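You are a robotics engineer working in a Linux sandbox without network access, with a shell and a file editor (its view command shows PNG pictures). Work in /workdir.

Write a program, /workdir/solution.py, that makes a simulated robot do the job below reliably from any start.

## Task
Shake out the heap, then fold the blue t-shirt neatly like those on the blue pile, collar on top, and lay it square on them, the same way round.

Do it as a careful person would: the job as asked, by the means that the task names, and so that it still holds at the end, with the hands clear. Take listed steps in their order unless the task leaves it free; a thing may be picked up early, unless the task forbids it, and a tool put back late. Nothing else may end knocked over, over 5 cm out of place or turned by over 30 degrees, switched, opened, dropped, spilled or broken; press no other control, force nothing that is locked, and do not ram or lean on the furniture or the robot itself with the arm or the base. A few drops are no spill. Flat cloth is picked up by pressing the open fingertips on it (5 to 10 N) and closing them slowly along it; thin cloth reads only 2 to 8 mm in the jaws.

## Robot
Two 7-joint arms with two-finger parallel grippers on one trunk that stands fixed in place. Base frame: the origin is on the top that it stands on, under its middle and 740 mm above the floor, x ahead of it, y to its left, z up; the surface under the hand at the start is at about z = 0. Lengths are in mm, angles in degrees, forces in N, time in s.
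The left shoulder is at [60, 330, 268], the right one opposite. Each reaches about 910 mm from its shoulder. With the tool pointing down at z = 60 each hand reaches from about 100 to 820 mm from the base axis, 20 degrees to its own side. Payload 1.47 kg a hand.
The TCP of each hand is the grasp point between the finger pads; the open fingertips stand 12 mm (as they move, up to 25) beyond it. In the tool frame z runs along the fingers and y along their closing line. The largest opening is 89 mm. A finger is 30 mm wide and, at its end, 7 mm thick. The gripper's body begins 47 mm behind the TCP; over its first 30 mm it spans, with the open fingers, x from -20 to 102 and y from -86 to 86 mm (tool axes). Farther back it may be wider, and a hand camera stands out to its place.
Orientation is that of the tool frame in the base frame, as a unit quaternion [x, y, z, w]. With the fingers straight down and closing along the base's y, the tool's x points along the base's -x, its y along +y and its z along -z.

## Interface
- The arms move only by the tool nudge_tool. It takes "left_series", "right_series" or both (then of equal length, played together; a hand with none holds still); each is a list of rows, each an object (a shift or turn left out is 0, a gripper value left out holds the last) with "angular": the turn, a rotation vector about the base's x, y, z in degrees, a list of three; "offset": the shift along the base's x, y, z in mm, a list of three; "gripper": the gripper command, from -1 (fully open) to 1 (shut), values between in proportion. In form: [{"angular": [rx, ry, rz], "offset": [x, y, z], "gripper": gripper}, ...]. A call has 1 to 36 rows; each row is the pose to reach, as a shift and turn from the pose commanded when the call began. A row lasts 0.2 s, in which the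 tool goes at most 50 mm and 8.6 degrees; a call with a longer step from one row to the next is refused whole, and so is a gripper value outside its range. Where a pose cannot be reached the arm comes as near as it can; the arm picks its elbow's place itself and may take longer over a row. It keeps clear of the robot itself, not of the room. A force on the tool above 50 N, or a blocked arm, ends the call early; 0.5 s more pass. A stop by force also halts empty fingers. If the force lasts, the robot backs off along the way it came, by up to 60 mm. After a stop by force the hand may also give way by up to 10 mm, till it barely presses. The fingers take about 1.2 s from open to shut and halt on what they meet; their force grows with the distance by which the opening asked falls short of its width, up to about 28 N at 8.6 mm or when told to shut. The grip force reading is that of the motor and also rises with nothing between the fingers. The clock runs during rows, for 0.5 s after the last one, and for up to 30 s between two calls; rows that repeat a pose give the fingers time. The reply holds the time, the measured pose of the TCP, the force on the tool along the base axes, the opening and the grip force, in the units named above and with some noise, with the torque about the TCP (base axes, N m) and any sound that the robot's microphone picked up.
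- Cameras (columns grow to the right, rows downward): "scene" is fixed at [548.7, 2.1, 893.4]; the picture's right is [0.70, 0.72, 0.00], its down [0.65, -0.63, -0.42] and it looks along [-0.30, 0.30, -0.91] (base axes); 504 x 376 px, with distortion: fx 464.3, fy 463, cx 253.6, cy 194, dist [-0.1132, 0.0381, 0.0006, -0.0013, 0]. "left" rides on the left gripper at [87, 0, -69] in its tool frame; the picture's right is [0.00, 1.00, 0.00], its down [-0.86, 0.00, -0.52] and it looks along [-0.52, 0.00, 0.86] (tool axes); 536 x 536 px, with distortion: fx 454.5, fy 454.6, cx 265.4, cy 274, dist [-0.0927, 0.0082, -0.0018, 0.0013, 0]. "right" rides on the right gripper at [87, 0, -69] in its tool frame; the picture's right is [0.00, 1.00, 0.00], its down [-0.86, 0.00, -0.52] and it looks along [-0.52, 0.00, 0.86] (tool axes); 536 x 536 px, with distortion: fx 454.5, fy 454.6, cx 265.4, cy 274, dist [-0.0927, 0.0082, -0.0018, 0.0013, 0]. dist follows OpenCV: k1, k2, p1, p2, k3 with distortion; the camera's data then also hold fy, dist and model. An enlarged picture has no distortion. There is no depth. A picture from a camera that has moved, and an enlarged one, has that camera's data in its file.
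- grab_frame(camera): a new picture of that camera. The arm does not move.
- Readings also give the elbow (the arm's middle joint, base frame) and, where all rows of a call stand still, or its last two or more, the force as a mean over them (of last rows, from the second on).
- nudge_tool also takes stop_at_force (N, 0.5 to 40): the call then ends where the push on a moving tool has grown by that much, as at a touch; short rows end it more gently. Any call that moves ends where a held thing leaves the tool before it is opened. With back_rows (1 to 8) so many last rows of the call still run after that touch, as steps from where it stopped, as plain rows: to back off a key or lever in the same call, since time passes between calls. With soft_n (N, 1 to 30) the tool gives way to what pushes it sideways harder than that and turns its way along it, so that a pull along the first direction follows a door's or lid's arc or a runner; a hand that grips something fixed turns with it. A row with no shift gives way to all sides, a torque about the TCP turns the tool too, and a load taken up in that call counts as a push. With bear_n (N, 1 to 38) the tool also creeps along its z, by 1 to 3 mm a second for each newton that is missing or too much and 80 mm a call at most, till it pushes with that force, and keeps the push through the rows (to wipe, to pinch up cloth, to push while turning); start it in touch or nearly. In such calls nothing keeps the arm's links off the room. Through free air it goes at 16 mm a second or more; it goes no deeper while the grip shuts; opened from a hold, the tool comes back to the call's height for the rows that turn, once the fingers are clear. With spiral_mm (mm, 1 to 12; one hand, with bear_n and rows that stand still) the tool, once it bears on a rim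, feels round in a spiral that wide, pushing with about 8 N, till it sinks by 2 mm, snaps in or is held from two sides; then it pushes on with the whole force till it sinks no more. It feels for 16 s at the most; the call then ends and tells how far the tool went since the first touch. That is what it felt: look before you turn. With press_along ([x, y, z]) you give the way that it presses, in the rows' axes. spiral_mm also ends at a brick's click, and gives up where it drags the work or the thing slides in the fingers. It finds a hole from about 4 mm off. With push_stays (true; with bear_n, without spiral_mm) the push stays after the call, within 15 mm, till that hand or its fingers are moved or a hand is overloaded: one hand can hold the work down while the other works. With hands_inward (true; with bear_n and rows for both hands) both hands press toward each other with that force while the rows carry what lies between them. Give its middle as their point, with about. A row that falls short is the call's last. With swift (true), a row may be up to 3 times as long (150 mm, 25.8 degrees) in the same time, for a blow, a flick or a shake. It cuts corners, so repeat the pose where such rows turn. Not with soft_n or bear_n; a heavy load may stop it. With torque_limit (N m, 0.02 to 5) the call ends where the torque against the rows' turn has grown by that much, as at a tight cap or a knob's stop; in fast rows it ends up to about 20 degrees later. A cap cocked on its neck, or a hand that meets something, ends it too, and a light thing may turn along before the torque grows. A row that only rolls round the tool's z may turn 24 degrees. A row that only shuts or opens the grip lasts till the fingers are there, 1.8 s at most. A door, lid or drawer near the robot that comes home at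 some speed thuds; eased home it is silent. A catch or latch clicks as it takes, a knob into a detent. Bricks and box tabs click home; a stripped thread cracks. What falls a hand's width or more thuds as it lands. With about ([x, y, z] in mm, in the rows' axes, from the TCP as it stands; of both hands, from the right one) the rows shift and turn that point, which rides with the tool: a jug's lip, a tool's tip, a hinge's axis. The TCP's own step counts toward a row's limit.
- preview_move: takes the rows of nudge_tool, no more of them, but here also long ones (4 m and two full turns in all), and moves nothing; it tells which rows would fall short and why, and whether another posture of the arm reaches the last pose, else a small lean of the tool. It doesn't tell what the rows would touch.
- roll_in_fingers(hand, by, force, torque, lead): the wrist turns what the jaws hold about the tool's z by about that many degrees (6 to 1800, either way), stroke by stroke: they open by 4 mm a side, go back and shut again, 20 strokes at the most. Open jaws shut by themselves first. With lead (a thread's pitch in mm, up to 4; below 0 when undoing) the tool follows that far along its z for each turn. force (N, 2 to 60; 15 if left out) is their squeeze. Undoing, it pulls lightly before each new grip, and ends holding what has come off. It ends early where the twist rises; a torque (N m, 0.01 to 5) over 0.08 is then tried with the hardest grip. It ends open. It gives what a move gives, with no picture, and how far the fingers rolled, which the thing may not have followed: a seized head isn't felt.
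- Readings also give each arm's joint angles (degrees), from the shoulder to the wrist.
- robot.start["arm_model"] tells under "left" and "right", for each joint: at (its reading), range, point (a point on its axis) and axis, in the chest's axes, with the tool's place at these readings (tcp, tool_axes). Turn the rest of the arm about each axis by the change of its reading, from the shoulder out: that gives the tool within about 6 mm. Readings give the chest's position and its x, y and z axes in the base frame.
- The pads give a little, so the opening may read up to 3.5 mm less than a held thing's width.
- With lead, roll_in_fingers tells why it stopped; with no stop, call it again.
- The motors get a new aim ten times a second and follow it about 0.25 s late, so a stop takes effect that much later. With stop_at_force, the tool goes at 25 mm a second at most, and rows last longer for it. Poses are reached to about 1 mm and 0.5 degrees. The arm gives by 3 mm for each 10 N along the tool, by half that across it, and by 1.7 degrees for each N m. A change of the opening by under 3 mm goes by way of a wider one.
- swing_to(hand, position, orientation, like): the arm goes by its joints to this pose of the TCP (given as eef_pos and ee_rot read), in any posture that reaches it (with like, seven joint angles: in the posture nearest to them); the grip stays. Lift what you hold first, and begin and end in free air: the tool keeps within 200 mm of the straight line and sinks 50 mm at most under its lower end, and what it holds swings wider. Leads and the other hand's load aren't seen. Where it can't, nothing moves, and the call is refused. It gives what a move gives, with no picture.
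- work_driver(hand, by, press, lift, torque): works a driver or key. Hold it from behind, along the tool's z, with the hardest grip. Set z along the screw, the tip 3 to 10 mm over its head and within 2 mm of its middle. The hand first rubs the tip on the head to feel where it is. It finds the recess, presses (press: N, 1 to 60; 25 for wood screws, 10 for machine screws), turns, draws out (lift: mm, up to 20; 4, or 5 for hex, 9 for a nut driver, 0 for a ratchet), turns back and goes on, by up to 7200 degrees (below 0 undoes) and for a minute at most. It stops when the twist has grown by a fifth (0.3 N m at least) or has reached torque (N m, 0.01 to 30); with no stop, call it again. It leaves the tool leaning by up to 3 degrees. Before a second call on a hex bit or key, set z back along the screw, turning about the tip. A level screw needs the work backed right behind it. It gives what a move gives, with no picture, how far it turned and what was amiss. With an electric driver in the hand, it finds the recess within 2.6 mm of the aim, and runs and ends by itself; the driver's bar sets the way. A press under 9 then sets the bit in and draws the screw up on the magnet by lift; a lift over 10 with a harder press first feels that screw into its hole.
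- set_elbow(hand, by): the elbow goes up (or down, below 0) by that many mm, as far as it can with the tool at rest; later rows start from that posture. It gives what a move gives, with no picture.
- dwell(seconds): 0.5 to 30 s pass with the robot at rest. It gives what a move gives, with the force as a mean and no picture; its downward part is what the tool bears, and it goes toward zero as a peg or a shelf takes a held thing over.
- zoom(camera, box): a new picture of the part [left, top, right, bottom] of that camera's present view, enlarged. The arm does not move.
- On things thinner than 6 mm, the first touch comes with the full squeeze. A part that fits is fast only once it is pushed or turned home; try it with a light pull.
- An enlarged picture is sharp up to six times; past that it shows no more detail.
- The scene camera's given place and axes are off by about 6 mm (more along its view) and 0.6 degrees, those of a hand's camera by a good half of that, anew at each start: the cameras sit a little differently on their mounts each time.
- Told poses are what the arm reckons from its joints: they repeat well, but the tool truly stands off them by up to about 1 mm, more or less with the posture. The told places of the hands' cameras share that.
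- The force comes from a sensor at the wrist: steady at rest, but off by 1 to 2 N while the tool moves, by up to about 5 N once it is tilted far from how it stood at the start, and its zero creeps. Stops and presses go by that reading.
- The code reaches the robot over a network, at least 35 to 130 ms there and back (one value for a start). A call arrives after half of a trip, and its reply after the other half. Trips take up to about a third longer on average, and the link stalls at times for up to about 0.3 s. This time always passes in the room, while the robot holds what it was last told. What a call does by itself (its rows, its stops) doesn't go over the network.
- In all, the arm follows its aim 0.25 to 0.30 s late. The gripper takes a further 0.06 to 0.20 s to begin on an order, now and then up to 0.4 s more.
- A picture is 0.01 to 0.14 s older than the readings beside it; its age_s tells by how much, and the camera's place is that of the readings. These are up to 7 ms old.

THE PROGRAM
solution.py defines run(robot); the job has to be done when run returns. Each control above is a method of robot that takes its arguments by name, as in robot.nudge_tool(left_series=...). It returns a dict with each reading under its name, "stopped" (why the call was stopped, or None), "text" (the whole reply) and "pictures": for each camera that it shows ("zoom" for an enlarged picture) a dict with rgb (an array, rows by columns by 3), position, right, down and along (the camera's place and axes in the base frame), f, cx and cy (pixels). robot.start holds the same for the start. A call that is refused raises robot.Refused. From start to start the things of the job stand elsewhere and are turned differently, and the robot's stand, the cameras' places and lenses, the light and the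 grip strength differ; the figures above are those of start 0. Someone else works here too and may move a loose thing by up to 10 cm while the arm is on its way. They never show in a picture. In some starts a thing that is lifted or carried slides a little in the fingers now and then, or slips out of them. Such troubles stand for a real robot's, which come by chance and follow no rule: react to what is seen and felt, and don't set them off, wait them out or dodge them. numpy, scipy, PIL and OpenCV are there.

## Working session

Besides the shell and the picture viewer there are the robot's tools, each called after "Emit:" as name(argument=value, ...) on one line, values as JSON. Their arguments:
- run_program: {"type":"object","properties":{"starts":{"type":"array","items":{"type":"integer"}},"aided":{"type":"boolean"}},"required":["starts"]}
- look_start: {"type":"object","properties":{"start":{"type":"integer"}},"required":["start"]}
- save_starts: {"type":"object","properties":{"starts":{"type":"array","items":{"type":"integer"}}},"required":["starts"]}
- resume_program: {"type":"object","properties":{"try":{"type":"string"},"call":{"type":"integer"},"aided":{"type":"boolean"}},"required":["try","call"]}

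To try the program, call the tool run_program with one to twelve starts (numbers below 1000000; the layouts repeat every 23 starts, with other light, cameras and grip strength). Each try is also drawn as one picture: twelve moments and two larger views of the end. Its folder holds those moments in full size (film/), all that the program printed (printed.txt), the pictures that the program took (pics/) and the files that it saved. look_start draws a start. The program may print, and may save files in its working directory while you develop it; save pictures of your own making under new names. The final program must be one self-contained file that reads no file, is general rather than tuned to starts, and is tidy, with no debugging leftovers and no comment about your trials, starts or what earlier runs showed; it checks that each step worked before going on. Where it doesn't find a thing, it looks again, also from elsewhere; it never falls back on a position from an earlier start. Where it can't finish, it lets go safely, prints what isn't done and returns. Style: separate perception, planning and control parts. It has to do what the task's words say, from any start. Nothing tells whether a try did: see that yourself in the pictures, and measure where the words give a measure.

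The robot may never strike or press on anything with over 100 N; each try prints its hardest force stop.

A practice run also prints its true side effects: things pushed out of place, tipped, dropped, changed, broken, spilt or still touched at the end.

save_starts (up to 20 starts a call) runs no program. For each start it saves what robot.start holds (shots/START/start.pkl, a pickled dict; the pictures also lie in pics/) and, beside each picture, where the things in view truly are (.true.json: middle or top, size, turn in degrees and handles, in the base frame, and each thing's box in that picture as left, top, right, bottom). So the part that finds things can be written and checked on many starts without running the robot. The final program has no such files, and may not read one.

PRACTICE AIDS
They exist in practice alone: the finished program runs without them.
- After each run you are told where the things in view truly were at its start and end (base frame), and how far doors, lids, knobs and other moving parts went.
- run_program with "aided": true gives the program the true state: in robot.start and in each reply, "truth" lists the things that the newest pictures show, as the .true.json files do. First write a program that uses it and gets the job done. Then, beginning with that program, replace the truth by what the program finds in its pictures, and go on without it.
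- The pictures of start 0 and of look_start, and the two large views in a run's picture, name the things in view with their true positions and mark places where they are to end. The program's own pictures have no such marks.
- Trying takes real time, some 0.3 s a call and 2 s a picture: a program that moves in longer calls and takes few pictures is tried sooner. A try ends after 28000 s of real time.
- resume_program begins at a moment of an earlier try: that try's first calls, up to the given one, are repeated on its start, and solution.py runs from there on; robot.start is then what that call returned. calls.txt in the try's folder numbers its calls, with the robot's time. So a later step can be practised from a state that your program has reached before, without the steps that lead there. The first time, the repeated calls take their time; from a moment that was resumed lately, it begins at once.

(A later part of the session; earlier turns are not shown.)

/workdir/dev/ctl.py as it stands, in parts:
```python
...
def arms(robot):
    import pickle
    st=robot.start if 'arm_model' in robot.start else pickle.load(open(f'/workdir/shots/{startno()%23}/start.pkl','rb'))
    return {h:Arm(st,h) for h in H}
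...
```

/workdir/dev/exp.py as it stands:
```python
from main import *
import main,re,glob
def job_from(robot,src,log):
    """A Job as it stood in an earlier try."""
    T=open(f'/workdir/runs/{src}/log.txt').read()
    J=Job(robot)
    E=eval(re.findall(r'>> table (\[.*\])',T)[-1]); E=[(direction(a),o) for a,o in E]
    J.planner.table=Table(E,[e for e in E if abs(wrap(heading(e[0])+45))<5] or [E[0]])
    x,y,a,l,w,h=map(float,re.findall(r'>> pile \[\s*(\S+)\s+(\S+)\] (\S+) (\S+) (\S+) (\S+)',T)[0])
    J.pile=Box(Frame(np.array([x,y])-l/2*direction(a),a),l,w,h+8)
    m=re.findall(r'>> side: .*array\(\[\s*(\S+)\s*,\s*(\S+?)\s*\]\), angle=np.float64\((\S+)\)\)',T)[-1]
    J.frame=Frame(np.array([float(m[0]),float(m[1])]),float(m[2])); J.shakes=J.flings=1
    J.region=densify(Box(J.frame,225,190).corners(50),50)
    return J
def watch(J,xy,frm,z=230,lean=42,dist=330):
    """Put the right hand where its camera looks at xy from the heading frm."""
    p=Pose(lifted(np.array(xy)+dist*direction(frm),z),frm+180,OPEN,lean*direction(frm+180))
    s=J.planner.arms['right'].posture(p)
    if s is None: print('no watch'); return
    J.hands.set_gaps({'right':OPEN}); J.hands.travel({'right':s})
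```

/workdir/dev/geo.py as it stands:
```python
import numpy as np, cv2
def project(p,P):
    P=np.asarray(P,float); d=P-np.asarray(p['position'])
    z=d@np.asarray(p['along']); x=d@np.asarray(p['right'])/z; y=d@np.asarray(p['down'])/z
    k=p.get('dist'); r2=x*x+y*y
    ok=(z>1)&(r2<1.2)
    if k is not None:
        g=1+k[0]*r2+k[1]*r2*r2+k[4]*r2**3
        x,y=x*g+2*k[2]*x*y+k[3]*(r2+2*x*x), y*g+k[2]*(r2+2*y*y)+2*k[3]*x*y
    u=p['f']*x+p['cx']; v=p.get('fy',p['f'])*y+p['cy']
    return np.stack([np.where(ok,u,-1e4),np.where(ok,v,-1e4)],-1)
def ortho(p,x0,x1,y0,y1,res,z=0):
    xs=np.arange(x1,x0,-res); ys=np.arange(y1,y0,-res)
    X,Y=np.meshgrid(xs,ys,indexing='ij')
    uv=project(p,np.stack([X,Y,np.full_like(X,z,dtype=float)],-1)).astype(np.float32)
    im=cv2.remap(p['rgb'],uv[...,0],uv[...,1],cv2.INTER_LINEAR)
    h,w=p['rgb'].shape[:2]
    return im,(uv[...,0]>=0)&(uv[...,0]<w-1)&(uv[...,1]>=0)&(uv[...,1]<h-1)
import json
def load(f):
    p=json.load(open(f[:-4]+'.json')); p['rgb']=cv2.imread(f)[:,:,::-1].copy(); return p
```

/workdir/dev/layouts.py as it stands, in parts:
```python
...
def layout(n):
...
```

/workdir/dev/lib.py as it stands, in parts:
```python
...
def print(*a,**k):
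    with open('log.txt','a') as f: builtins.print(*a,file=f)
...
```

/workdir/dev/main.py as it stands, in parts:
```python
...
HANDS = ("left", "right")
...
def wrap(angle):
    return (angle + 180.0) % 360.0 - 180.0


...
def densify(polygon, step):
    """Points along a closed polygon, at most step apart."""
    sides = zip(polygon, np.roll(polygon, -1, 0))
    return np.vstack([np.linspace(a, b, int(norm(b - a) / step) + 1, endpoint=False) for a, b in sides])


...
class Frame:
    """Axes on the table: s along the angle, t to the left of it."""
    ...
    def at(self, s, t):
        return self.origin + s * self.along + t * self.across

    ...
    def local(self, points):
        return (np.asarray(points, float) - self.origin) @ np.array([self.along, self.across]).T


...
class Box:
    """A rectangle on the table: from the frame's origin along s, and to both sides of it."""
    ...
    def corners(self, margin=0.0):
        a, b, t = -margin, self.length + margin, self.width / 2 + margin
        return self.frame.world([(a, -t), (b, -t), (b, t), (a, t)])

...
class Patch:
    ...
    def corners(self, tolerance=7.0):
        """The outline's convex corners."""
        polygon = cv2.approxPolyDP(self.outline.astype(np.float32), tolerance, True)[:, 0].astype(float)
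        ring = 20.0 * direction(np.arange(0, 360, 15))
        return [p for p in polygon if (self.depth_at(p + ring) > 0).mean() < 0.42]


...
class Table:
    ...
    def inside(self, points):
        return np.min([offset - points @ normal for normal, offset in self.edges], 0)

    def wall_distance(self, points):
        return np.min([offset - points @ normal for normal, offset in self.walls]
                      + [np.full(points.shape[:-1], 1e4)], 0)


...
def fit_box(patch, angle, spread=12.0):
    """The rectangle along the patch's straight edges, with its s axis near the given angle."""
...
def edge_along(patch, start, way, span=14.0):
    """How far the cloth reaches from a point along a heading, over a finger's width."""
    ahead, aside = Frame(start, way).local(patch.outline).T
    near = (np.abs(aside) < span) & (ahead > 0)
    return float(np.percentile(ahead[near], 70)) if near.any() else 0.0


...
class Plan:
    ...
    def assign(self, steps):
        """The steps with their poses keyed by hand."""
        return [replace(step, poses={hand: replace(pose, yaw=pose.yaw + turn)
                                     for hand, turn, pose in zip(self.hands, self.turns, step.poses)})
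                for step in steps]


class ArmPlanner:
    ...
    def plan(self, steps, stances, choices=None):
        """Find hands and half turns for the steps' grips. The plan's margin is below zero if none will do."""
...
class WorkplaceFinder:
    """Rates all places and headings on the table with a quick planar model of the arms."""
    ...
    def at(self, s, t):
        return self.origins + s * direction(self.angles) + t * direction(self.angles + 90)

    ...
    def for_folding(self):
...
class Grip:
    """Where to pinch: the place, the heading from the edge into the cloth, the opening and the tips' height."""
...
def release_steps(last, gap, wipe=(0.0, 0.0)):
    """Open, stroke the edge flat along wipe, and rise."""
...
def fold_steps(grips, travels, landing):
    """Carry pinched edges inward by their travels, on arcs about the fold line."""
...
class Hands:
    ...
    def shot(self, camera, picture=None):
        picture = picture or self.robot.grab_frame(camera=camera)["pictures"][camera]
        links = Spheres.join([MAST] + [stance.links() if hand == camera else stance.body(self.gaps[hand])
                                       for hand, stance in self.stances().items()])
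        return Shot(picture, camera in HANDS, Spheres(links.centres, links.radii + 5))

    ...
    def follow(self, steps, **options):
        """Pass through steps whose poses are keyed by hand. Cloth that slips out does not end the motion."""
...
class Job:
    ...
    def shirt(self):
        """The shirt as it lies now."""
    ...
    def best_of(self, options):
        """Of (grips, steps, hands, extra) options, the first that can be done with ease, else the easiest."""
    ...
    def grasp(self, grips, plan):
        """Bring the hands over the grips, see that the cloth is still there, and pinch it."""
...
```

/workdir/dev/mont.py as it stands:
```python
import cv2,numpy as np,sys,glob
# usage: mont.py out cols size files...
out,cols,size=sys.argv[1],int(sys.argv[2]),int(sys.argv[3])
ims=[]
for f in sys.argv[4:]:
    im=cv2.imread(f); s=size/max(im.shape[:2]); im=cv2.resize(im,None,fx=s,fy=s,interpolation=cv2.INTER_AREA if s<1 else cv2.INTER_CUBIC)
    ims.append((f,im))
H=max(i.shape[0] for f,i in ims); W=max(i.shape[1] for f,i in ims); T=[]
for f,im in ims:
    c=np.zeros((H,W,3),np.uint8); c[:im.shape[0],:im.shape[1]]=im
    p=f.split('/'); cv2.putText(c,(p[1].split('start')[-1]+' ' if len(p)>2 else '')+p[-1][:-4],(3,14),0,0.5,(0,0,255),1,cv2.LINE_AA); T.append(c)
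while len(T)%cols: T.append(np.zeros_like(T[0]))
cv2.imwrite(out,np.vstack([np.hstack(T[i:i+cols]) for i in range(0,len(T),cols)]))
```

View /workdir/view/a.png

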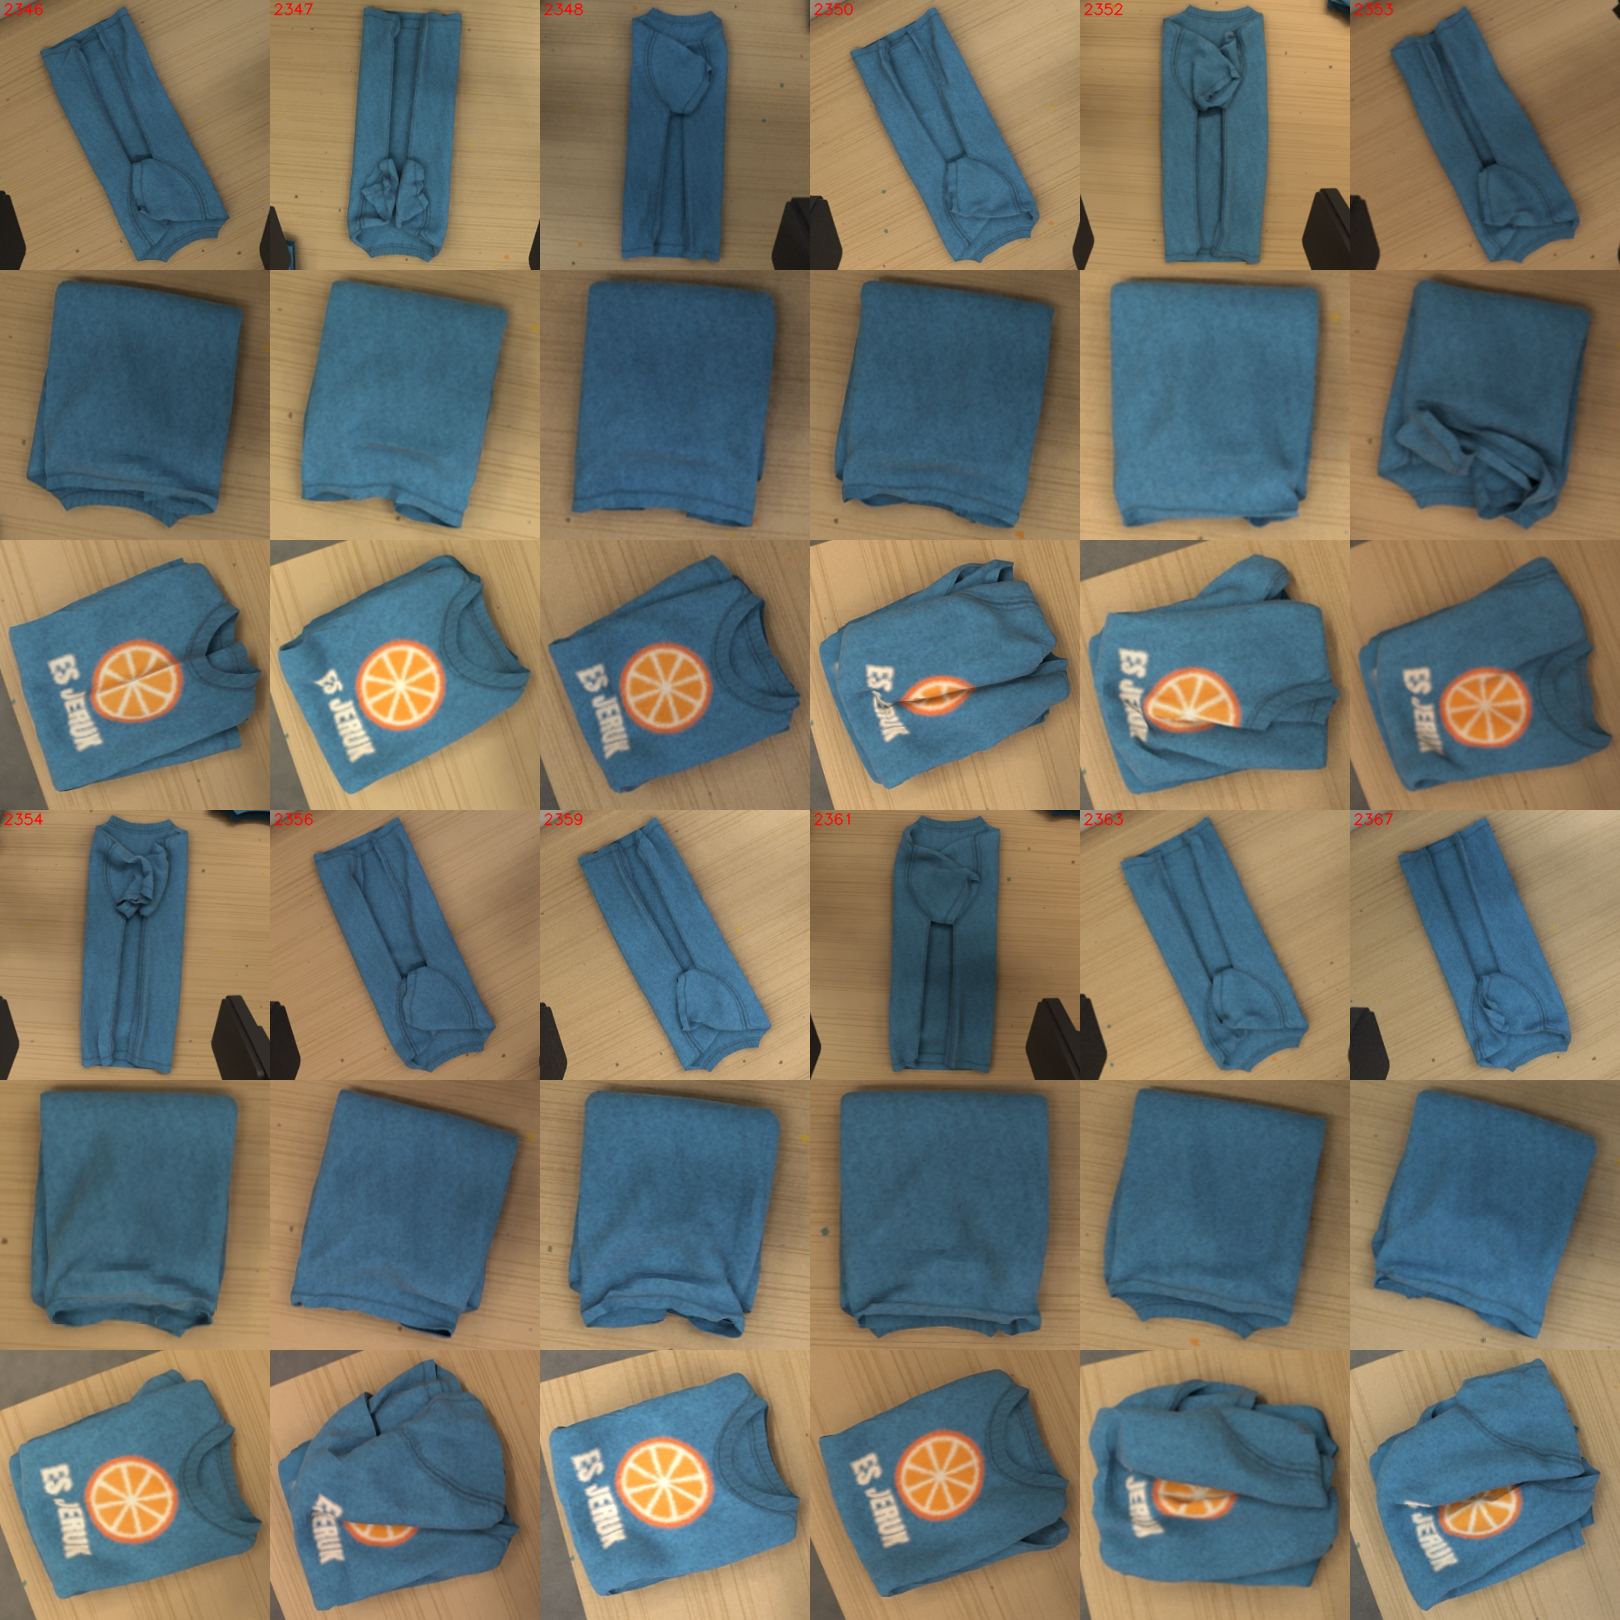

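```bash
cd /workdir; cat dev/layouts.py; cat dev/mock.py | head -80; grep -h ">> pile \|>> table\|>> places" runs/027_start2346/log.txt; ls shots | head -40 | tr '\n' ' '
```

```text
import sys,glob,time,json,pickle; sys.path.insert(0,'/workdir/dev')
from main import *
def layout(n):
    st=pickle.load(open(f'/workdir/shots/{n}/start.pkl','rb')); tr=[]
    for f in glob.glob(f'/workdir/shots/{n}/pics/*.true.json'): tr+=json.load(open(f))['things']
    top=[t for t in tr if t['name'].startswith('folded') and t['centre'][2]>25][0]; heap=[t for t in tr if t['name']=='blue t-shirt'][0]
    a=top['yaw']-90; c=np.array(top['centre'][:2]); pile=Box(Frame(c-108*direction(a),a),216,178,42)
    if n==3: E=[(45,462),(-135,342),(135,900),(-45,852)]; W=[1]
    elif n==5: E=[(0,750),(180,48),(90,756),(-90,714)]; W=[0]
    else: E=[(45,c@direction(45)+200),(-135,600),(135,246),(-45,550)]; W=[3]
    E=[(direction(a),o) for a,o in E]
    pl=ArmPlanner(st); pl.table=Table(E,[E[i] for i in W])
    return st,pl,pile,heap
def aw(p): return np.round([p@direction(45),550-p@direction(-45)]).astype(int).tolist()
if __name__=='__main__':
    for n in range(23):
        st,pl,pile,heap=layout(n); t=time.time(); W=WorkplaceFinder(pl,pile,np.zeros((0,2))); a=W.for_shaking(); b=W.for_folding()
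        print(n,round(time.time()-t,1),'sep',round(norm(np.array(st['left_eef_pos'])-st['right_eef_pos'])),'pile',aw(pile.centre),'|',' | '.join(f"{aw(w.frame.origin) if n not in(3,5) else w.frame.origin.round()} {wrap(w.frame.angle):.0f} m{w.margin:.0f}" for w in a+b))
from layouts import *
import main
from geo import load
class Fake:
    class Refused(Exception): pass
    def __init__(s,st,pl):
        s.start=st; s.pl=pl; s.st={h:pl.arms[h].stance(np.array(st[h+'_joint angles'])) for h in HANDS}; s.g={h:89 for h in HANDS}; s.t=0; s.minm=999; s.log=True
    def reply(s):
        r={'stopped':None}
        for h in HANDS:
            r.update({h+'_eef_pos':s.st[h].tcp.tolist(),h+'_ee_rot':Rotation.from_matrix(s.st[h].axes).as_quat().tolist(),h+'_joint angles':s.st[h].joints.tolist(),h+'_finger_gap':max(s.g[h],4),h+'_wrist_force':[0,0,0]})
        return r
    def nudge_tool(s,**k):
        o=dict(s.st); n=max(len(k.get(h+'_series',[])) for h in HANDS); m=999; assert n<=36; prev={h:(np.zeros(3),np.eye(3)) for h in HANDS}
        for i in range(n):
            for h in HANDS:
                if h+'_series' in k:
                    r=k[h+'_series'][i]; off=np.array(r.get('offset',[0,0,0])); M=turn_matrix(np.radians(r.get('angular',[0,0,0]))); f=3 if k.get('swift') else 1
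                    assert norm(off-prev[h][0])<=50*f and np.degrees(norm(turn_vector(M@prev[h][1].T)))<=8.6*f; prev[h]=(off,M)
                    P=type('P',(),dict(position=o[h].tcp+off,axes=M@o[h].axes)); s.st[h],miss=s.pl.arms[h].approach(s.st[h],P,rounds=20); s.g[h]=(1-r['gripper'])*44.5
                    m=min(m,s.pl.margin(h,s.st[h],s.g[h]))
            m=min(m,s.st['left'].body(s.g['left']).gap_to(s.st['right'].body(s.g['right'])))
        s.t+=n*.2+.5; s.minm=min(s.minm,m)
        if s.log: print(f'   nudge {n} m{m:.0f}',[s.st[h].tcp.round().astype(int).tolist() for h in HANDS])
        return s.reply()
    def swing_to(s,hand,position,orientation,like):
        d=np.abs(s.st[hand].joints-like).max(); s.t+=.8+d/48; s.st[hand]=s.pl.arms[hand].stance(np.array(like))
        if s.log: print('   swing',hand,round(d),np.round(position).astype(int).tolist(),np.round(like).astype(int).tolist())
        return s.reply()
    def grab_frame(s,camera): return {'pictures':{camera:s.pic}}
if __name__=='__main__':
    st,pl,pile,heap=layout(2); R=Fake(st,pl); J=Job(R); J.planner.table=pl.table; J.pile=pile; J.shakes=1; J.ground.things=lambda t:np.zeros((0,2)); J.ground.share_unseen=lambda p:0
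    main.differs=lambda *a:False; J.measure_pile=lambda:None
    osh=J.hands.shot; J.hands.shot=lambda c:Shot(R.pic,False)
    J.region=surroundings(np.array([[400.,100]]),200)
    def do(stage,f):
        R.pic=load('/workdir/runs/'+f); J.patch=None; t=time.time(); n=stage(); print('==',f,'->',n and n.__name__,round(time.time()-t,1),'t',round(R.t))
    g=lambda d:sorted(glob.glob(f'/workdir/runs/{d}/pics/*left.png'))
    J.shakes=0; do(J.spread,'020_start2302/pics/007_right.png')
    do(J.spread,'019_start531/pics/017_left.png'); do(J.spread,'019_start531/pics/031_left.png'); do(J.fold_side,'019_start531/pics/031_left.png')
    a=g('012_start71'); print(a); do(J.fold_side,a[-2][14:]); do(J.fold_half,a[-1][14:]); a=g('017_start71'); do(J.transfer,a[-2][14:]); do(J.inspect,a[-1][14:])
>> table [(45, 750), (-135, 1500), (135, 246), (-45, 546)] 1
>> pile [309. 452.] 139.9 218 178 34
>> places 0 [([243.0, 295.0], np.float64(322.5), 23), ([566.0, -45.0], np.float64(157.5), -4), ([223.0, 237.0], np.float64(315.0), 7)] [0.0, 0.0]
>> pile [309. 452.] 139.7 218 179 34
0 1 10 11 12 13 14 15 16 17 18 19 2 20 21 22 3 4 5 6 7 8 9 
```

```bash
cd /workdir/dev; cat > drawlay.py <<'E'
from layouts import *
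import pickle
ims=[]; out={}
for n in range(23):
    st,pl,pile,heap=layout(n); W=WorkplaceFinder(pl,pile,np.zeros((0,2))); b=W.for_folding()[0]
    out[n]=b
    im=np.full((400,400,3),255,np.uint8); P=lambda p:(int(200-(p[1]-80)*0.28),int(200-(p[0]-280)*0.28))
    g=np.stack(np.meshgrid(np.arange(400),np.arange(400)),-1); xy=np.stack([280+(200-g[...,1])/.28,80+(200-g[...,0])/.28],-1)
    im[pl.table.inside(xy)>0]=(200,220,235); im[pl.table.wall_distance(xy)<0]=(120,120,120)
    poly=lambda q,c:cv2.polylines(im,[np.array([P(p) for p in q])],True,c,1,cv2.LINE_AA)
    poly(pile.corners(),(255,0,0)); cv2.circle(im,P(pile.frame.origin),4,(255,0,0),-1); poly(b.outline,(0,128,0))
    poly(Box(Frame(b.frame.at(220,0),b.frame.angle),220,176).corners(),(0,0,255))
    for h in HANDS: cv2.circle(im,P(pl.arms[h].shoulder),18,(0,0,0),1)
    cv2.putText(im,f'{n} {wrap(pile.frame.angle):.0f} {wrap(b.frame.angle):.0f}',(3,16),0,.6,(0,0,0),1,cv2.LINE_AA); ims.append(im)
    print(n,pile.frame.origin.round(),round(wrap(pile.frame.angle)),b.frame.origin.round(),wrap(b.frame.angle),'neck in pile frame',pile.frame.local(b.frame.origin).round(),'fold',pile.frame.local(b.frame.at(220,0)).round())
ims.append(ims[0]*0)
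cv2.imwrite('/workdir/view/a.png',cv2.resize(np.vstack([np.hstack(ims[i:i+6]) for i in range(0,24,6)]),None,fx=.75,fy=.75,interpolation=cv2.INTER_AREA))
E
python3 drawlay.py
```

```text
0 [390. 381.] 140 [223. 237.] -45.0 neck in pile frame [ 36. 217.] fold [-183.  236.]
1 [445. 407.] 143 [223. 237.] -45.0 neck in pile frame [ 76. 269.] fold [-142.  300.]
2 [480. 415.] 135 [223. 237.] -45.0 neck in pile frame [ 57. 308.] fold [-163.  308.]
3 [ 536. -278.] 35 [ 283. -237.] 45.0 neck in pile frame [-184.  178.] fold [ 33. 217.]
4 [501. 460.] 142 [223. 237.] -45.0 neck in pile frame [ 83. 347.] fold [-136.  373.]
5 [220. 566.] -169 [ 223. -237.] 45.0 neck in pile frame [151. 789.] fold [-32. 666.]
6 [431. 404.] 132 [223. 237.] -45.0 neck in pile frame [ 16. 266.] fold [-204.  255.]
7 [399. 367.] 133 [223. 237.] -45.0 neck in pile frame [ 25. 217.] fold [-195.  209.]
8 [365. 355.] 135 [223. 217.] -45.0 neck in pile frame [  4. 198.] fold [-216.  198.]
9 [435. 395.] 128 [223. 237.] -45.0 neck in pile frame [  7. 265.] fold [-211.  238.]
10 [434. 386.] 136 [223. 237.] -45.0 neck in pile frame [ 49. 254.] fold [-171.  257.]
11 [500. 453.] 143 [223. 237.] -45.0 neck in pile frame [ 92. 339.] fold [-126.  370.]
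12 [370. 349.] 135 [223. 217.] -45.0 neck in pile frame [ 12. 197.] fold [-208.  197.]
13 [425. 428.] 138 [223. 237.] -45.0 neck in pile frame [ 23. 277.] fold [-197.  289.]
14 [410. 392.] 127 [223. 237.] -45.0 neck in pile frame [-11. 243.] fold [-228.  212.]
15 [386. 349.] 131 [223. 217.] -45.0 neck in pile frame [  7. 210.] fold [-212.  195.]
16 [426. 403.] 138 [223. 237.] -45.0 neck in pile frame [ 41. 259.] fold [-179.  271.]
17 [551. 514.] 120 [223. 237.] -45.0 neck in pile frame [-76. 423.] fold [-288.  366.]
18 [372. 354.] 127 [223. 237.] -45.0 neck in pile frame [ -3. 189.] fold [-221.  159.]
19 [569. 521.] 139 [223. 237.] -45.0 neck in pile frame [ 75. 441.] fold [-145.  456.]
20 [372. 336.] 126 [203. 197.] -45.0 neck in pile frame [-12. 219.] fold [-229.  184.]
21 [428. 390.] 140 [223. 237.] -45.0 neck in pile frame [ 59. 248.] fold [-160.  268.]
22 [457. 447.] 138 [223. 237.] -45.0 neck in pile frame [ 34. 313.] fold [-185.  324.]
```

View /workdir/view/a.png

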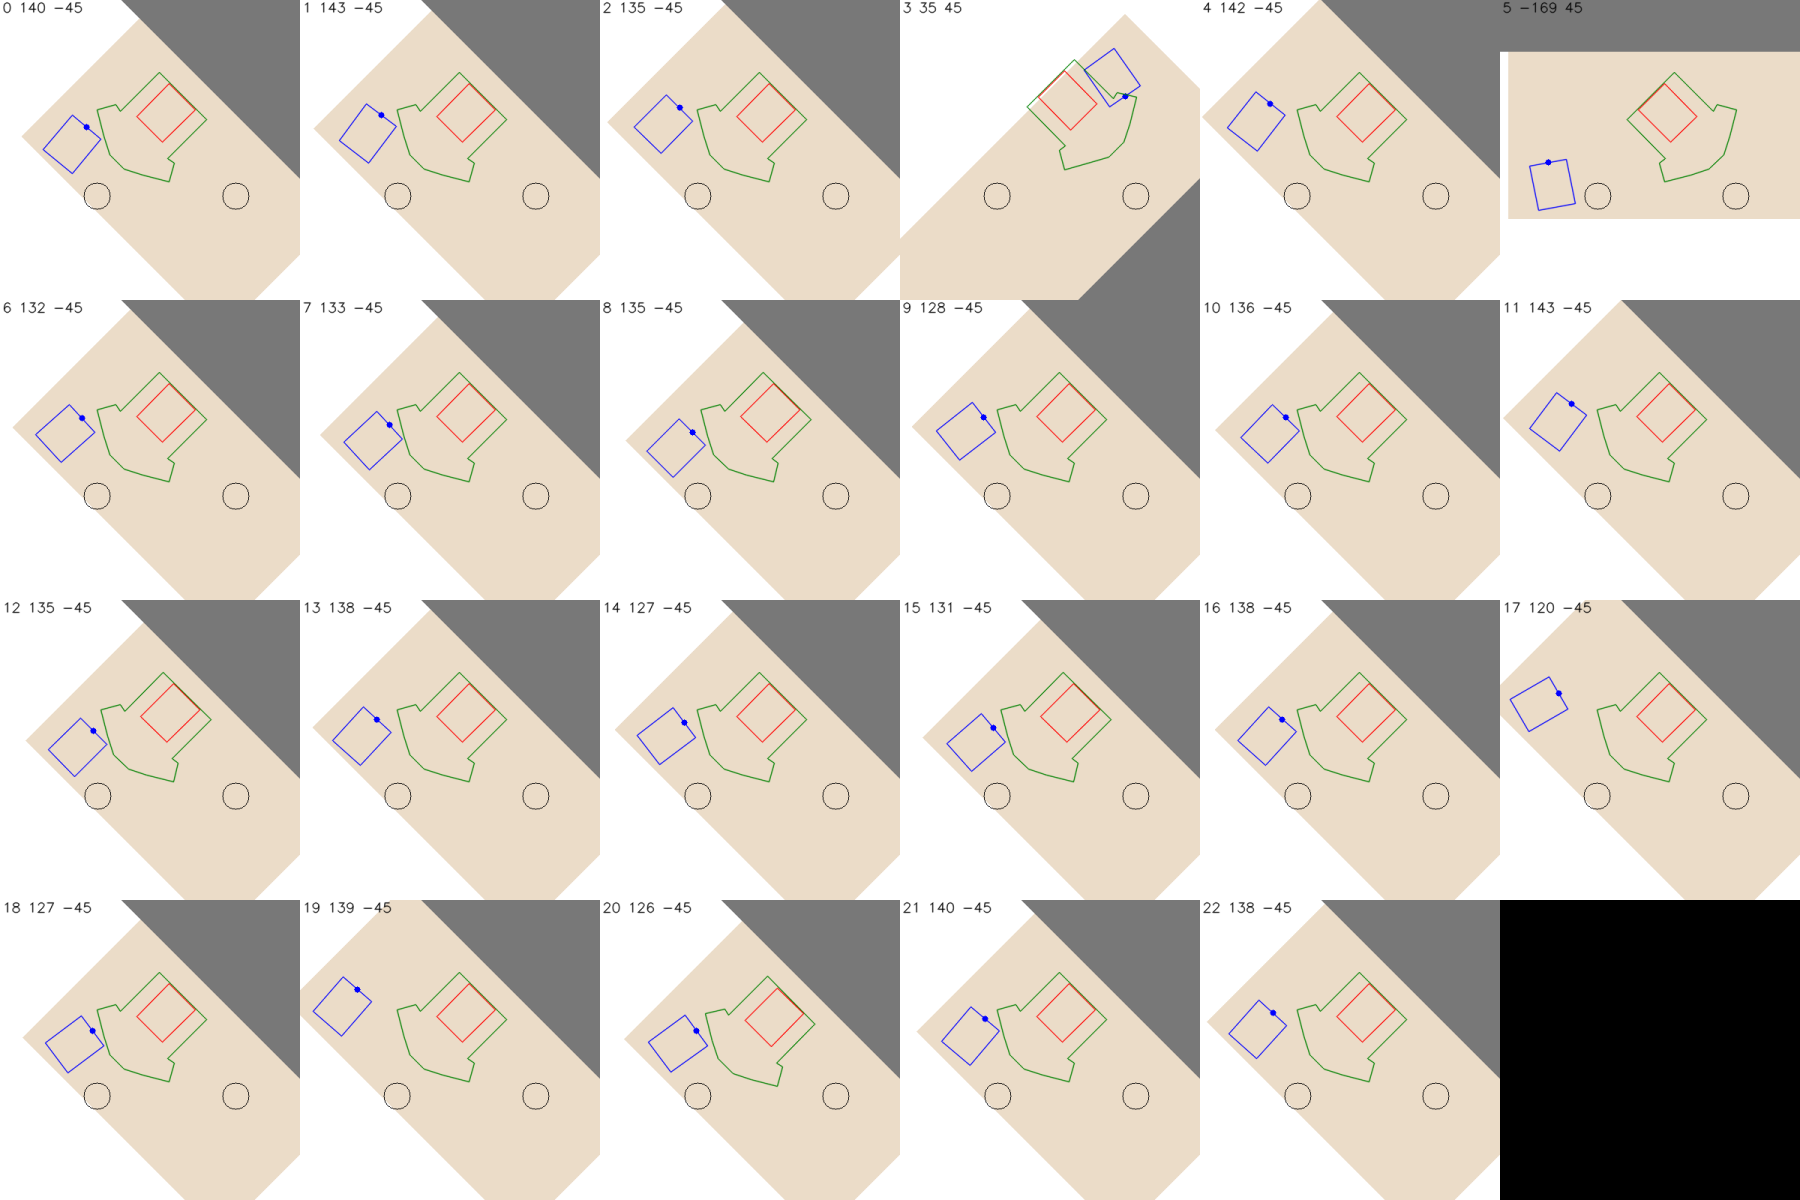

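```bash
cd /workdir; grep -n -B12 -A40 ">> half" runs/027_start2356/log.txt | cut -c1-190; sed -n 1,3p runs/027_start2356/calls.txt; grep -n "grab" runs/027_start2356/calls.txt | tail -8; ls runs/026_start2332; cat runs/026_start2332/log.txt | head -20 | cut -c1-150
```

```text
93-#68 [922] look left
94-#69 [923] look right
95-#70 [935] t=122.2 nudge 4  l[145, 5, 30] g33.5 F0 r[408, -167, 30] g33.5 F1 
96-#71 [970] t=124.6 nudge 9 ['bear_n'] l[145, 4, 27] g4.4 F5 r[410, -166, 27] g3.2 F6 
97->> pinch {'left': 4.4, 'right': 3.2}
98-#72 [1022] t=128.0 nudge 14  l[331, 173, 35] g4.0 F5 r[475, -104, 33] g2.9 F1 
99-#73 [1066] t=131.1 nudge 7  l[352, 192, 163] g20.0 F1 r[500, -84, 164] g19.6 F1 
100-#74 [1069] t=133.6 swing   l[352, 192, 163] g20.0 F0 r[130, 63, 240] g19.6 F1 r dq2 [77, -13, 2, 129, 0, 64, -104] 
101-#75 [1071] t=135.2 swing   l[349, 80, 476] g20.0 F1 r[130, 63, 240] g19.6 F1 l dq0 [28, -33, 0, 116, 22, 75, -46] 
102-#76 [1073] t=137.0 nudge 1  l[349, 79, 476] g88.8 F1 r[130, 63, 240] g19.6 F1 
103-#77 [1074] look left
104-   T {'centre': [377.0, 74.0, 9.0], 'corners': [[190.0, 154.0, 5.0], [462.0, -162.0, 4.0], [589.0, -55.0, 2.0], [307.0, 264.0, 7.0]], 'top_z': 37.0, 'own_corners': [[520.0, -82.0, 10.0],
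105:>> half: strip 444 179 out 6 [(60, 87, 92), (130, 89, 90), (200, 89, 89), (300, 89, 89), (400, 87, 88)]
106->>   plan ('left', 'right') (180, 180) -27
107->>   plan ('left', 'right') (180, 180) 2
108->>   plan ('left', 'right') (180, 180) 23
109->>   grips [array([436.,  74.]), array([438., -74.])]
110-#78 [1078] t=140.3 nudge 1  l[349, 79, 476] g34.1 F1 r[129, 64, 240] g33.5 F1 
111-#79 [1081] t=143.3 swing   l[580, -47, 168] g34.1 F0 r[129, 64, 240] g33.5 F1 l dq1 [31, 41, 0, 67, 11, 75, 68] 
112-#80 [1084] t=145.8 swing   l[580, -47, 168] g34.1 F1 r[460, -150, 168] g33.5 F1 r dq1 [24, -8, -1, 140, 5, 36, -20] 
113-#81 [1085] look left
114-#82 [1087] look right
115-#83 [1093] t=147.5 nudge 4  l[579, -46, 31] g34.1 F0 r[459, -149, 31] g33.5 F1 
116-#84 [1125] t=149.9 nudge 9 ['bear_n'] l[579, -49, 28] g2.9 F7 r[461, -147, 28] g6.4 F5 
117->> pinch {'left': 2.9, 'right': 6.4}
118-#85 [1186] t=154.3 nudge 19  l[321, 260, 43] g2.9 F1 r[199, 158, 43] g2.3 F1 
119-#86 [1215] t=156.3 nudge 7  l[309, 277, 165] g20.0 F1 r[186, 176, 165] g19.6 F1 
120-#87 [1217] t=158.2 swing   l[319, 444, 376] g20.0 F0 r[186, 176, 165] g19.6 F1 l dq0 [-23, -65, 0, 149, 0, 64, 0] 
121-#88 [1218] t=160.0 nudge 1  l[319, 444, 375] g88.8 F0 r[186, 176, 165] g19.6 F1 
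122-#89 [1220] look left
123-   T {'centre': [322.0, 139.0, 14.0], 'corners': [[191.0, 175.0, 19.0], [312.0, 9.0, 9.0], [447.0, 124.0, 20.0], [304.0, 285.0, 18.0]], 'top_z': 38.0, 'own_corners': [[264.0, 229.0, 8.0]
124->> pile [355. 460.] 135.7 217 178 39
125-#90 [1222] t=161.7 swing   l[319, 444, 375] g88.8 F0 r[366, -73, 240] g19.6 F1 r dq2 [38, -13, 1, 129, 0, 64, 50] 
126-#91 [1225] t=163.6 swing   l[278, 173, 375] g88.8 F1 r[366, -73, 239] g19.6 F1 l dq1 [34, -68, 0, 150, 0, 66, 0] 
127-#92 [1226] look left
128->> transfer: bundle 220 187 out 4 Frame(origin=array([237.94101435, 229.26729758]), angle=np.float64(-49.55635367127172))
129->>   plan ('left',) (180,) 65
130-#93 [1228] t=165.6 nudge 1  l[278, 173, 375] g43.6 F1 r[366, -73, 239] g19.6 F1 
131-#94 [1231] t=168.0 swing   l[372, 72, 168] g43.6 F1 r[366, -73, 239] g19.6 F1 l dq3 [36, -8, 2, 136, 0, 52, 79] 
132-#95 [1233] t=169.3 swing   l[371, 72, 168] g43.6 F1 r[204, -79, 239] g19.6 F1 r dq1 [59, -37, 0, 147, 0, 69, 50] 
133-#96 [1234] look left
134-#97 [1243] t=170.7 nudge 4  l[371, 72, 33] g43.6 F2 r[205, -78, 239] g19.6 F1 
135-#98 [1293] t=173.2 nudge 9 ['bear_n'] l[372, 71, 30] g4.4 F6 r[205, -78, 239] g19.6 F1 
136->> pinch {'left': 4.4}
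137-#99 [1367] t=178.0 nudge 21  l[585, 235, 266] g4.4 F0 r[205, -78, 239] g19.6 F1 
138-#100 [1456] t=182.8 nudge 21  l[307, 506, 111] g4.4 F1 r[205, -78, 239] g19.6 F1 
139-#101 [1519] t=184.9 nudge 3 ['stop_at_force'] l[288, 524, 83] g4.4 F1 r[205, -78, 239] g19.6 F1 
140-#102 [1580] t=187.3 nudge 6  l[288, 524, 173] g35.2 F0 r[205, -78, 239] g19.6 F1 
141-#103 [1582] t=188.8 swing   l[319, 444, 376] g35.2 F0 r[205, -79, 239] g19.6 F1 l dq0 [-23, -64, 0, 149, 0, 64, 0] 
142-#104 [1584] t=190.4 nudge 1  l[319, 444, 376] g88.8 F1 r[205, -78, 239] g19.6 F1 
143-#105 [1585] look left
144-   T {'centre': [351.0, 458.0, 54.0], 'corners': [[218.0, 486.0, 68.0], [342.0, 331.0, 35.0], [511.0, 483.0, 22.0], [371.0, 563.0, 51.0]], 'top_z': 93.0, 'own_corners': [[510.0, 481.0, 1
145-   P ([354.0, 463.0, 31.0], -134.0)
1 0.1 s grab_frame
2 0.1 s grab_frame
3 0.2 s grab_frame
69:69 120.0 s grab_frame
77:77 137.1 s grab_frame
81:81 145.8 s grab_frame
82:82 145.9 s grab_frame
89:89 160.0 s grab_frame
92:92 163.7 s grab_frame
96:96 169.3 s grab_frame
105:105 190.5 s grab_frame
calls.txt
film
film.png
log.txt
main_used.py
pics
printed.txt
solution.py
   T {'centre': [335.0, 121.0, 13.0], 'corners': [[306.0, 260.0, 10.0], [192.0, 153.0, 13.0], [328.0, -11.0, 11.0], [468.0, 126.0, 16.0]], 'top_z': 36
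#1 [3] t=195.6 swing   l[289, 155, 375] g88.9 F1 r[366, -72, 239] g19.9 F0 l dq1 [36, -64, 0, 149, 0, 63, 0] 
#2 [5] look left
>> 121.565894476974
#3 [8] t=197.7 nudge 1  l[289, 155, 375] g88.9 F1 r[366, -72, 239] g88.5 F0 
#4 [11] t=199.6 swing   l[289, 155, 375] g88.9 F0 r[270, -192, 229] g88.5 F1 r dq0 [-3, -64, 0, 171, 44, 73, 84] 
#5 [13] t=201.0 nudge 1  l[289, 155, 375] g43.8 F0 r[270, -192, 229] g88.5 F1 
#6 [18] t=204.3 swing   l[399, 64, 168] g43.8 F0 r[270, -192, 229] g88.5 F1 l dq0 [38, -2, 0, 130, 0, 52, 83] 
#7 [26] t=205.7 nudge 4  l[399, 63, 32] g43.8 F1 r[270, -192, 229] g88.5 F1 
#8 [70] t=208.2 nudge 9 ['bear_n'] l[399, 62, 29] g4.5 F5 r[270, -192, 229] g88.5 F1 
>> pinch {'left': 4.5}
#9 [92] t=209.6 nudge 4  l[388, 75, 121] g4.5 F1 r[270, -192, 229] g88.5 F1 
#10 [104] look right
   T {'centre': [354.0, 106.0, 41.0], 'corners': [[339.0, 238.0, 13.0], [220.0, 129.0, 10.0], [349.0, -8.0, 83.0], [472.0, 116.0, 82.0]], 'top_z': 114
   P ([369.0, 480.0, 31.0], -142.0)
#11 [132] t=211.8 nudge 6  l[324, 136, 277] g4.5 F1 r[270, -192, 229] g88.5 F0 
#12 [135] look right
   T {'centre': [325.0, 133.0, 166.0], 'corners': [[378.0, 204.0, 248.0], [255.0, 120.0, 61.0], [296.0, 50.0, 232.0], [406.0, 171.0, 197.0]], 'top_z':
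#13 [138] look left
   T {'centre': [322.0, 136.0, 166.0], 'corners': [[374.0, 203.0, 239.0], [249.0, 135.0, 44.0], [295.0, 50.0, 231.0], [405.0, 177.0, 207.0]], 'top_z':
```

```bash
cd /workdir/dev; cp -r parts parts_flip; cat > e2.py <<'E'
from exp import *
SRC='027_start2356'
def half(J):
    patch=J.shirt(); strip=fit_box(patch,J.frame.angle); frame=strip.frame
    print('strip',strip)
    def options():
        for t,lean in((70,0),(72,6),(72,12)):
            starts=[100-edge_along(patch,frame.at(100,side*t),frame.angle+180,6)+13 for side in(1,-1)]
            print(starts)
            grips=[Grip(frame.at(s,side*t),frame.angle,gap=44.0,z=9.0,lean=-side*lean*frame.across) for s,side in zip(starts,(1,-1))]
            steps=fold_steps(grips,[strip.length-2*s for s in starts],24.0)
            release=release_steps(steps[-1],25.0,15*frame.along)
            yield grips,steps+release,None,(steps,release)
    grips,plan,(steps,release)=J.best_of(options())
    J.grasp(grips,plan)
    J.hands.follow(plan.assign(steps[:3])); J.hands.shot('scene')
    J.hands.follow(plan.assign(steps[3:])); J.hands.shot('scene')
    J.hands.follow(plan.assign(release))
    J.frame=Frame(frame.at(strip.length+10,0),frame.angle+180)
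    J.region=densify(Box(J.frame,225,strip.width).corners(50),50)
    b=fit_box(J.shirt(),J.frame.angle); print('bundle',b)
def go(J):
    J.region=densify(Box(J.frame,445,190).corners(40),50)
    half(J)
E
cat > variant.py <<'E'
import numpy as np,pickle
class Stop(BaseException): pass
def apply(m,run,start,log):
    import exp,e2 as e
    exp.print=e.print=m.print
    def go(robot):
        robot.start.setdefault('pictures',{})
        robot.start['pictures']=pickle.load(open(f'/workdir/shots/{start%23}/start.pkl','rb'))['pictures']
        if 'arm_model' not in robot.start: robot.start['arm_model']=pickle.load(open(f'/workdir/shots/{start%23}/start.pkl','rb'))['arm_model']
        e.go(exp.job_from(robot,e.SRC,log))
    m.run=go
E
sed -i 's/J.pile=Box(Frame(np.array(\[x,y\])-l\/2\*direction(a),a),l,w,h+8)/J.pile=Box(Frame(np.array([x,y])-l\/2*direction(a),a),l,w,h)/' exp.py; grep -n "J.pile" exp.py; cat /workdir/runs/026_start2332/solution.py
```

```text
10:    J.pile=Box(Frame(np.array([x,y])-l/2*direction(a),a),l,w,h)
import sys; sys.path.insert(0,'/workdir/dev')
from devrun import run
```

Emit:
resume_program(try="027_start2356", call=76, aided=true)

```text
start 2356: the program ran to its end; ended at 167 s after 18 calls; force stops 0; side effects: none; picture: runs/028_start2356/film.png
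truly, at the start (base frame, mm): blue t-shirt middle [466.0, 138.0, 36.0], its own corners (two of the hem, then the upper outer ends) [[434.0, 210.0, 2.0], [473.0, 149.0, 2.0], [401.0, 57.0, 1.0], [519.0, 222.0, 1.0]], the middle of its top edge [489.0, 58.0, 5.0], 19% lying open; folded blue t-shirt middle [356.0, 461.0, 31.0], turned -134.0 degrees; folded blue t-shirt middle [366.0, 456.0, 10.0], turned -137.0 degrees
truly, at the end (base frame, mm): blue t-shirt middle [453.0, -23.0, 15.0], its own corners (two of the hem, then the upper outer ends) [[514.0, -70.0, 12.0], [488.0, -99.0, 15.0], [407.0, -76.0, 9.0], [534.0, 8.0, 12.0]], the middle of its top edge [527.0, -103.0, 5.0], 26% lying open; folded blue t-shirt middle [356.0, 461.0, 31.0], turned -134.0 degrees; folded blue t-shirt middle [366.0, 456.0, 10.0], turned -137.0 degrees
```

```bash
cd /workdir; cut -c1-200 runs/028_start2356/log.txt; python3 dev/mont.py view/a.png 3 500 $(ls runs/028_start2356/pics/*.png | grep -v /000_ | tail -6)
```

```text
   T {'centre': [377.0, 74.0, 9.0], 'corners': [[190.0, 154.0, 5.0], [462.0, -162.0, 4.0], [589.0, -55.0, 2.0], [307.0, 264.0, 7.0]], 'top_z': 37.0, 'own_corners': [[520.0, -82.0, 10.0], [496.0, -111.
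#1 [350] t=138.8 swing   l[359, 96, 475] g88.8 F1 r[130, 63, 240] g19.6 F1 l dq1 [38, -38, 0, 121, 0, 65, 0] 
#2 [351] look left
>> strip Box(frame=Frame(origin=array([236.50115894, 232.93466844]), angle=np.float64(-49.55635367127172)), length=np.float64(444.1262215259852), width=np.float64(179.6060189905675), height=0.0)
>> [30.733561774490667, 25.899106445234025]
>>   plan ('left', 'right') (0, 0) -27
>> [31.98095014755991, 28.227177360178928]
>>   plan ('left', 'right') (0, 0) -2
>> [31.98095014755991, 28.227177360178928]
>>   plan ('left', 'right') (0, 0) 21
#3 [354] t=142.4 nudge 1  l[360, 96, 475] g44.5 F1 r[129, 64, 240] g43.6 F1 
#4 [356] t=144.0 swing   l[315, 258, 167] g44.5 F0 r[129, 64, 240] g43.6 F1 l dq0 [8, -30, 0, 154, 10, 64, 43] 
#5 [358] t=147.8 swing   l[315, 258, 168] g44.5 F1 r[196, 161, 168] g43.6 F1 r dq6 [52, 5, 24, 123, -14, 42, 46] 
#6 [359] look left
   P ([356.0, 461.0, 31.0], -134.0)
#7 [360] look right
#8 [363] t=149.3 nudge 4  l[315, 258, 31] g44.5 F1 r[195, 161, 31] g43.6 F1 
#9 [380] t=152.3 nudge 9 ['bear_n'] l[316, 258, 30] g3.2 F6 r[197, 164, 30] g3.2 F7 
>> pinch {'left': 3.2, 'right': 3.2}
#10 [394] t=154.7 nudge 8  l[442, 108, 192] g2.9 F0 r[325, 7, 194] g2.9 F1 
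#11 [395] look scene
   T {'centre': [408.0, 31.0, 49.0], 'corners': [[294.0, 32.0, 17.0], [453.0, -153.0, 2.0], [581.0, -43.0, 14.0], [435.0, 140.0, 15.0]], 'top_z': 179.0, 'own_corners': [[512.0, -71.0, 11.0], [487.0, -
#12 [410] t=157.1 nudge 9  l[562, -30, 48] g3.2 F1 r[448, -133, 47] g2.9 F1 
#13 [411] look scene
   T {'centre': [453.0, -23.0, 15.0], 'corners': [[318.0, -14.0, 15.0], [454.0, -152.0, 4.0], [582.0, -39.0, 14.0], [463.0, 103.0, 22.0]], 'top_z': 44.0, 'own_corners': [[514.0, -70.0, 12.0], [488.0, 
#14 [423] t=160.0 nudge 7  l[577, -47, 164] g25.2 F0 r[461, -151, 164] g24.8 F1 
#15 [424] t=162.1 swing   l[435, 467, 239] g25.2 F1 r[461, -150, 164] g24.8 F1 l dq0 [-20, -13, 0, 129, 0, 64, 72] 
#16 [425] t=164.1 swing   l[435, 467, 239] g25.2 F1 r[427, -50, 374] g24.8 F2 r dq1 [36, -26, 1, 130, 0, 45, 0] 
#17 [426] t=166.7 nudge 1  l[435, 467, 239] g25.2 F0 r[427, -50, 376] g88.8 F2 
#18 [428] look right
   T {'centre': [453.0, -23.0, 15.0], 'corners': [[318.0, -13.0, 14.0], [455.0, -153.0, 28.0], [582.0, -39.0, 12.0], [462.0, 104.0, 20.0]], 'top_z': 44.0, 'own_corners': [[514.0, -70.0, 12.0], [488.0,
>> bundle Box(frame=Frame(origin=array([ 527.31291506, -110.6461116 ]), angle=np.float64(130.44364632872828)), length=np.float64(220.64444534122674), width=np.float64(187.10411812464835), height=0.0)
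```

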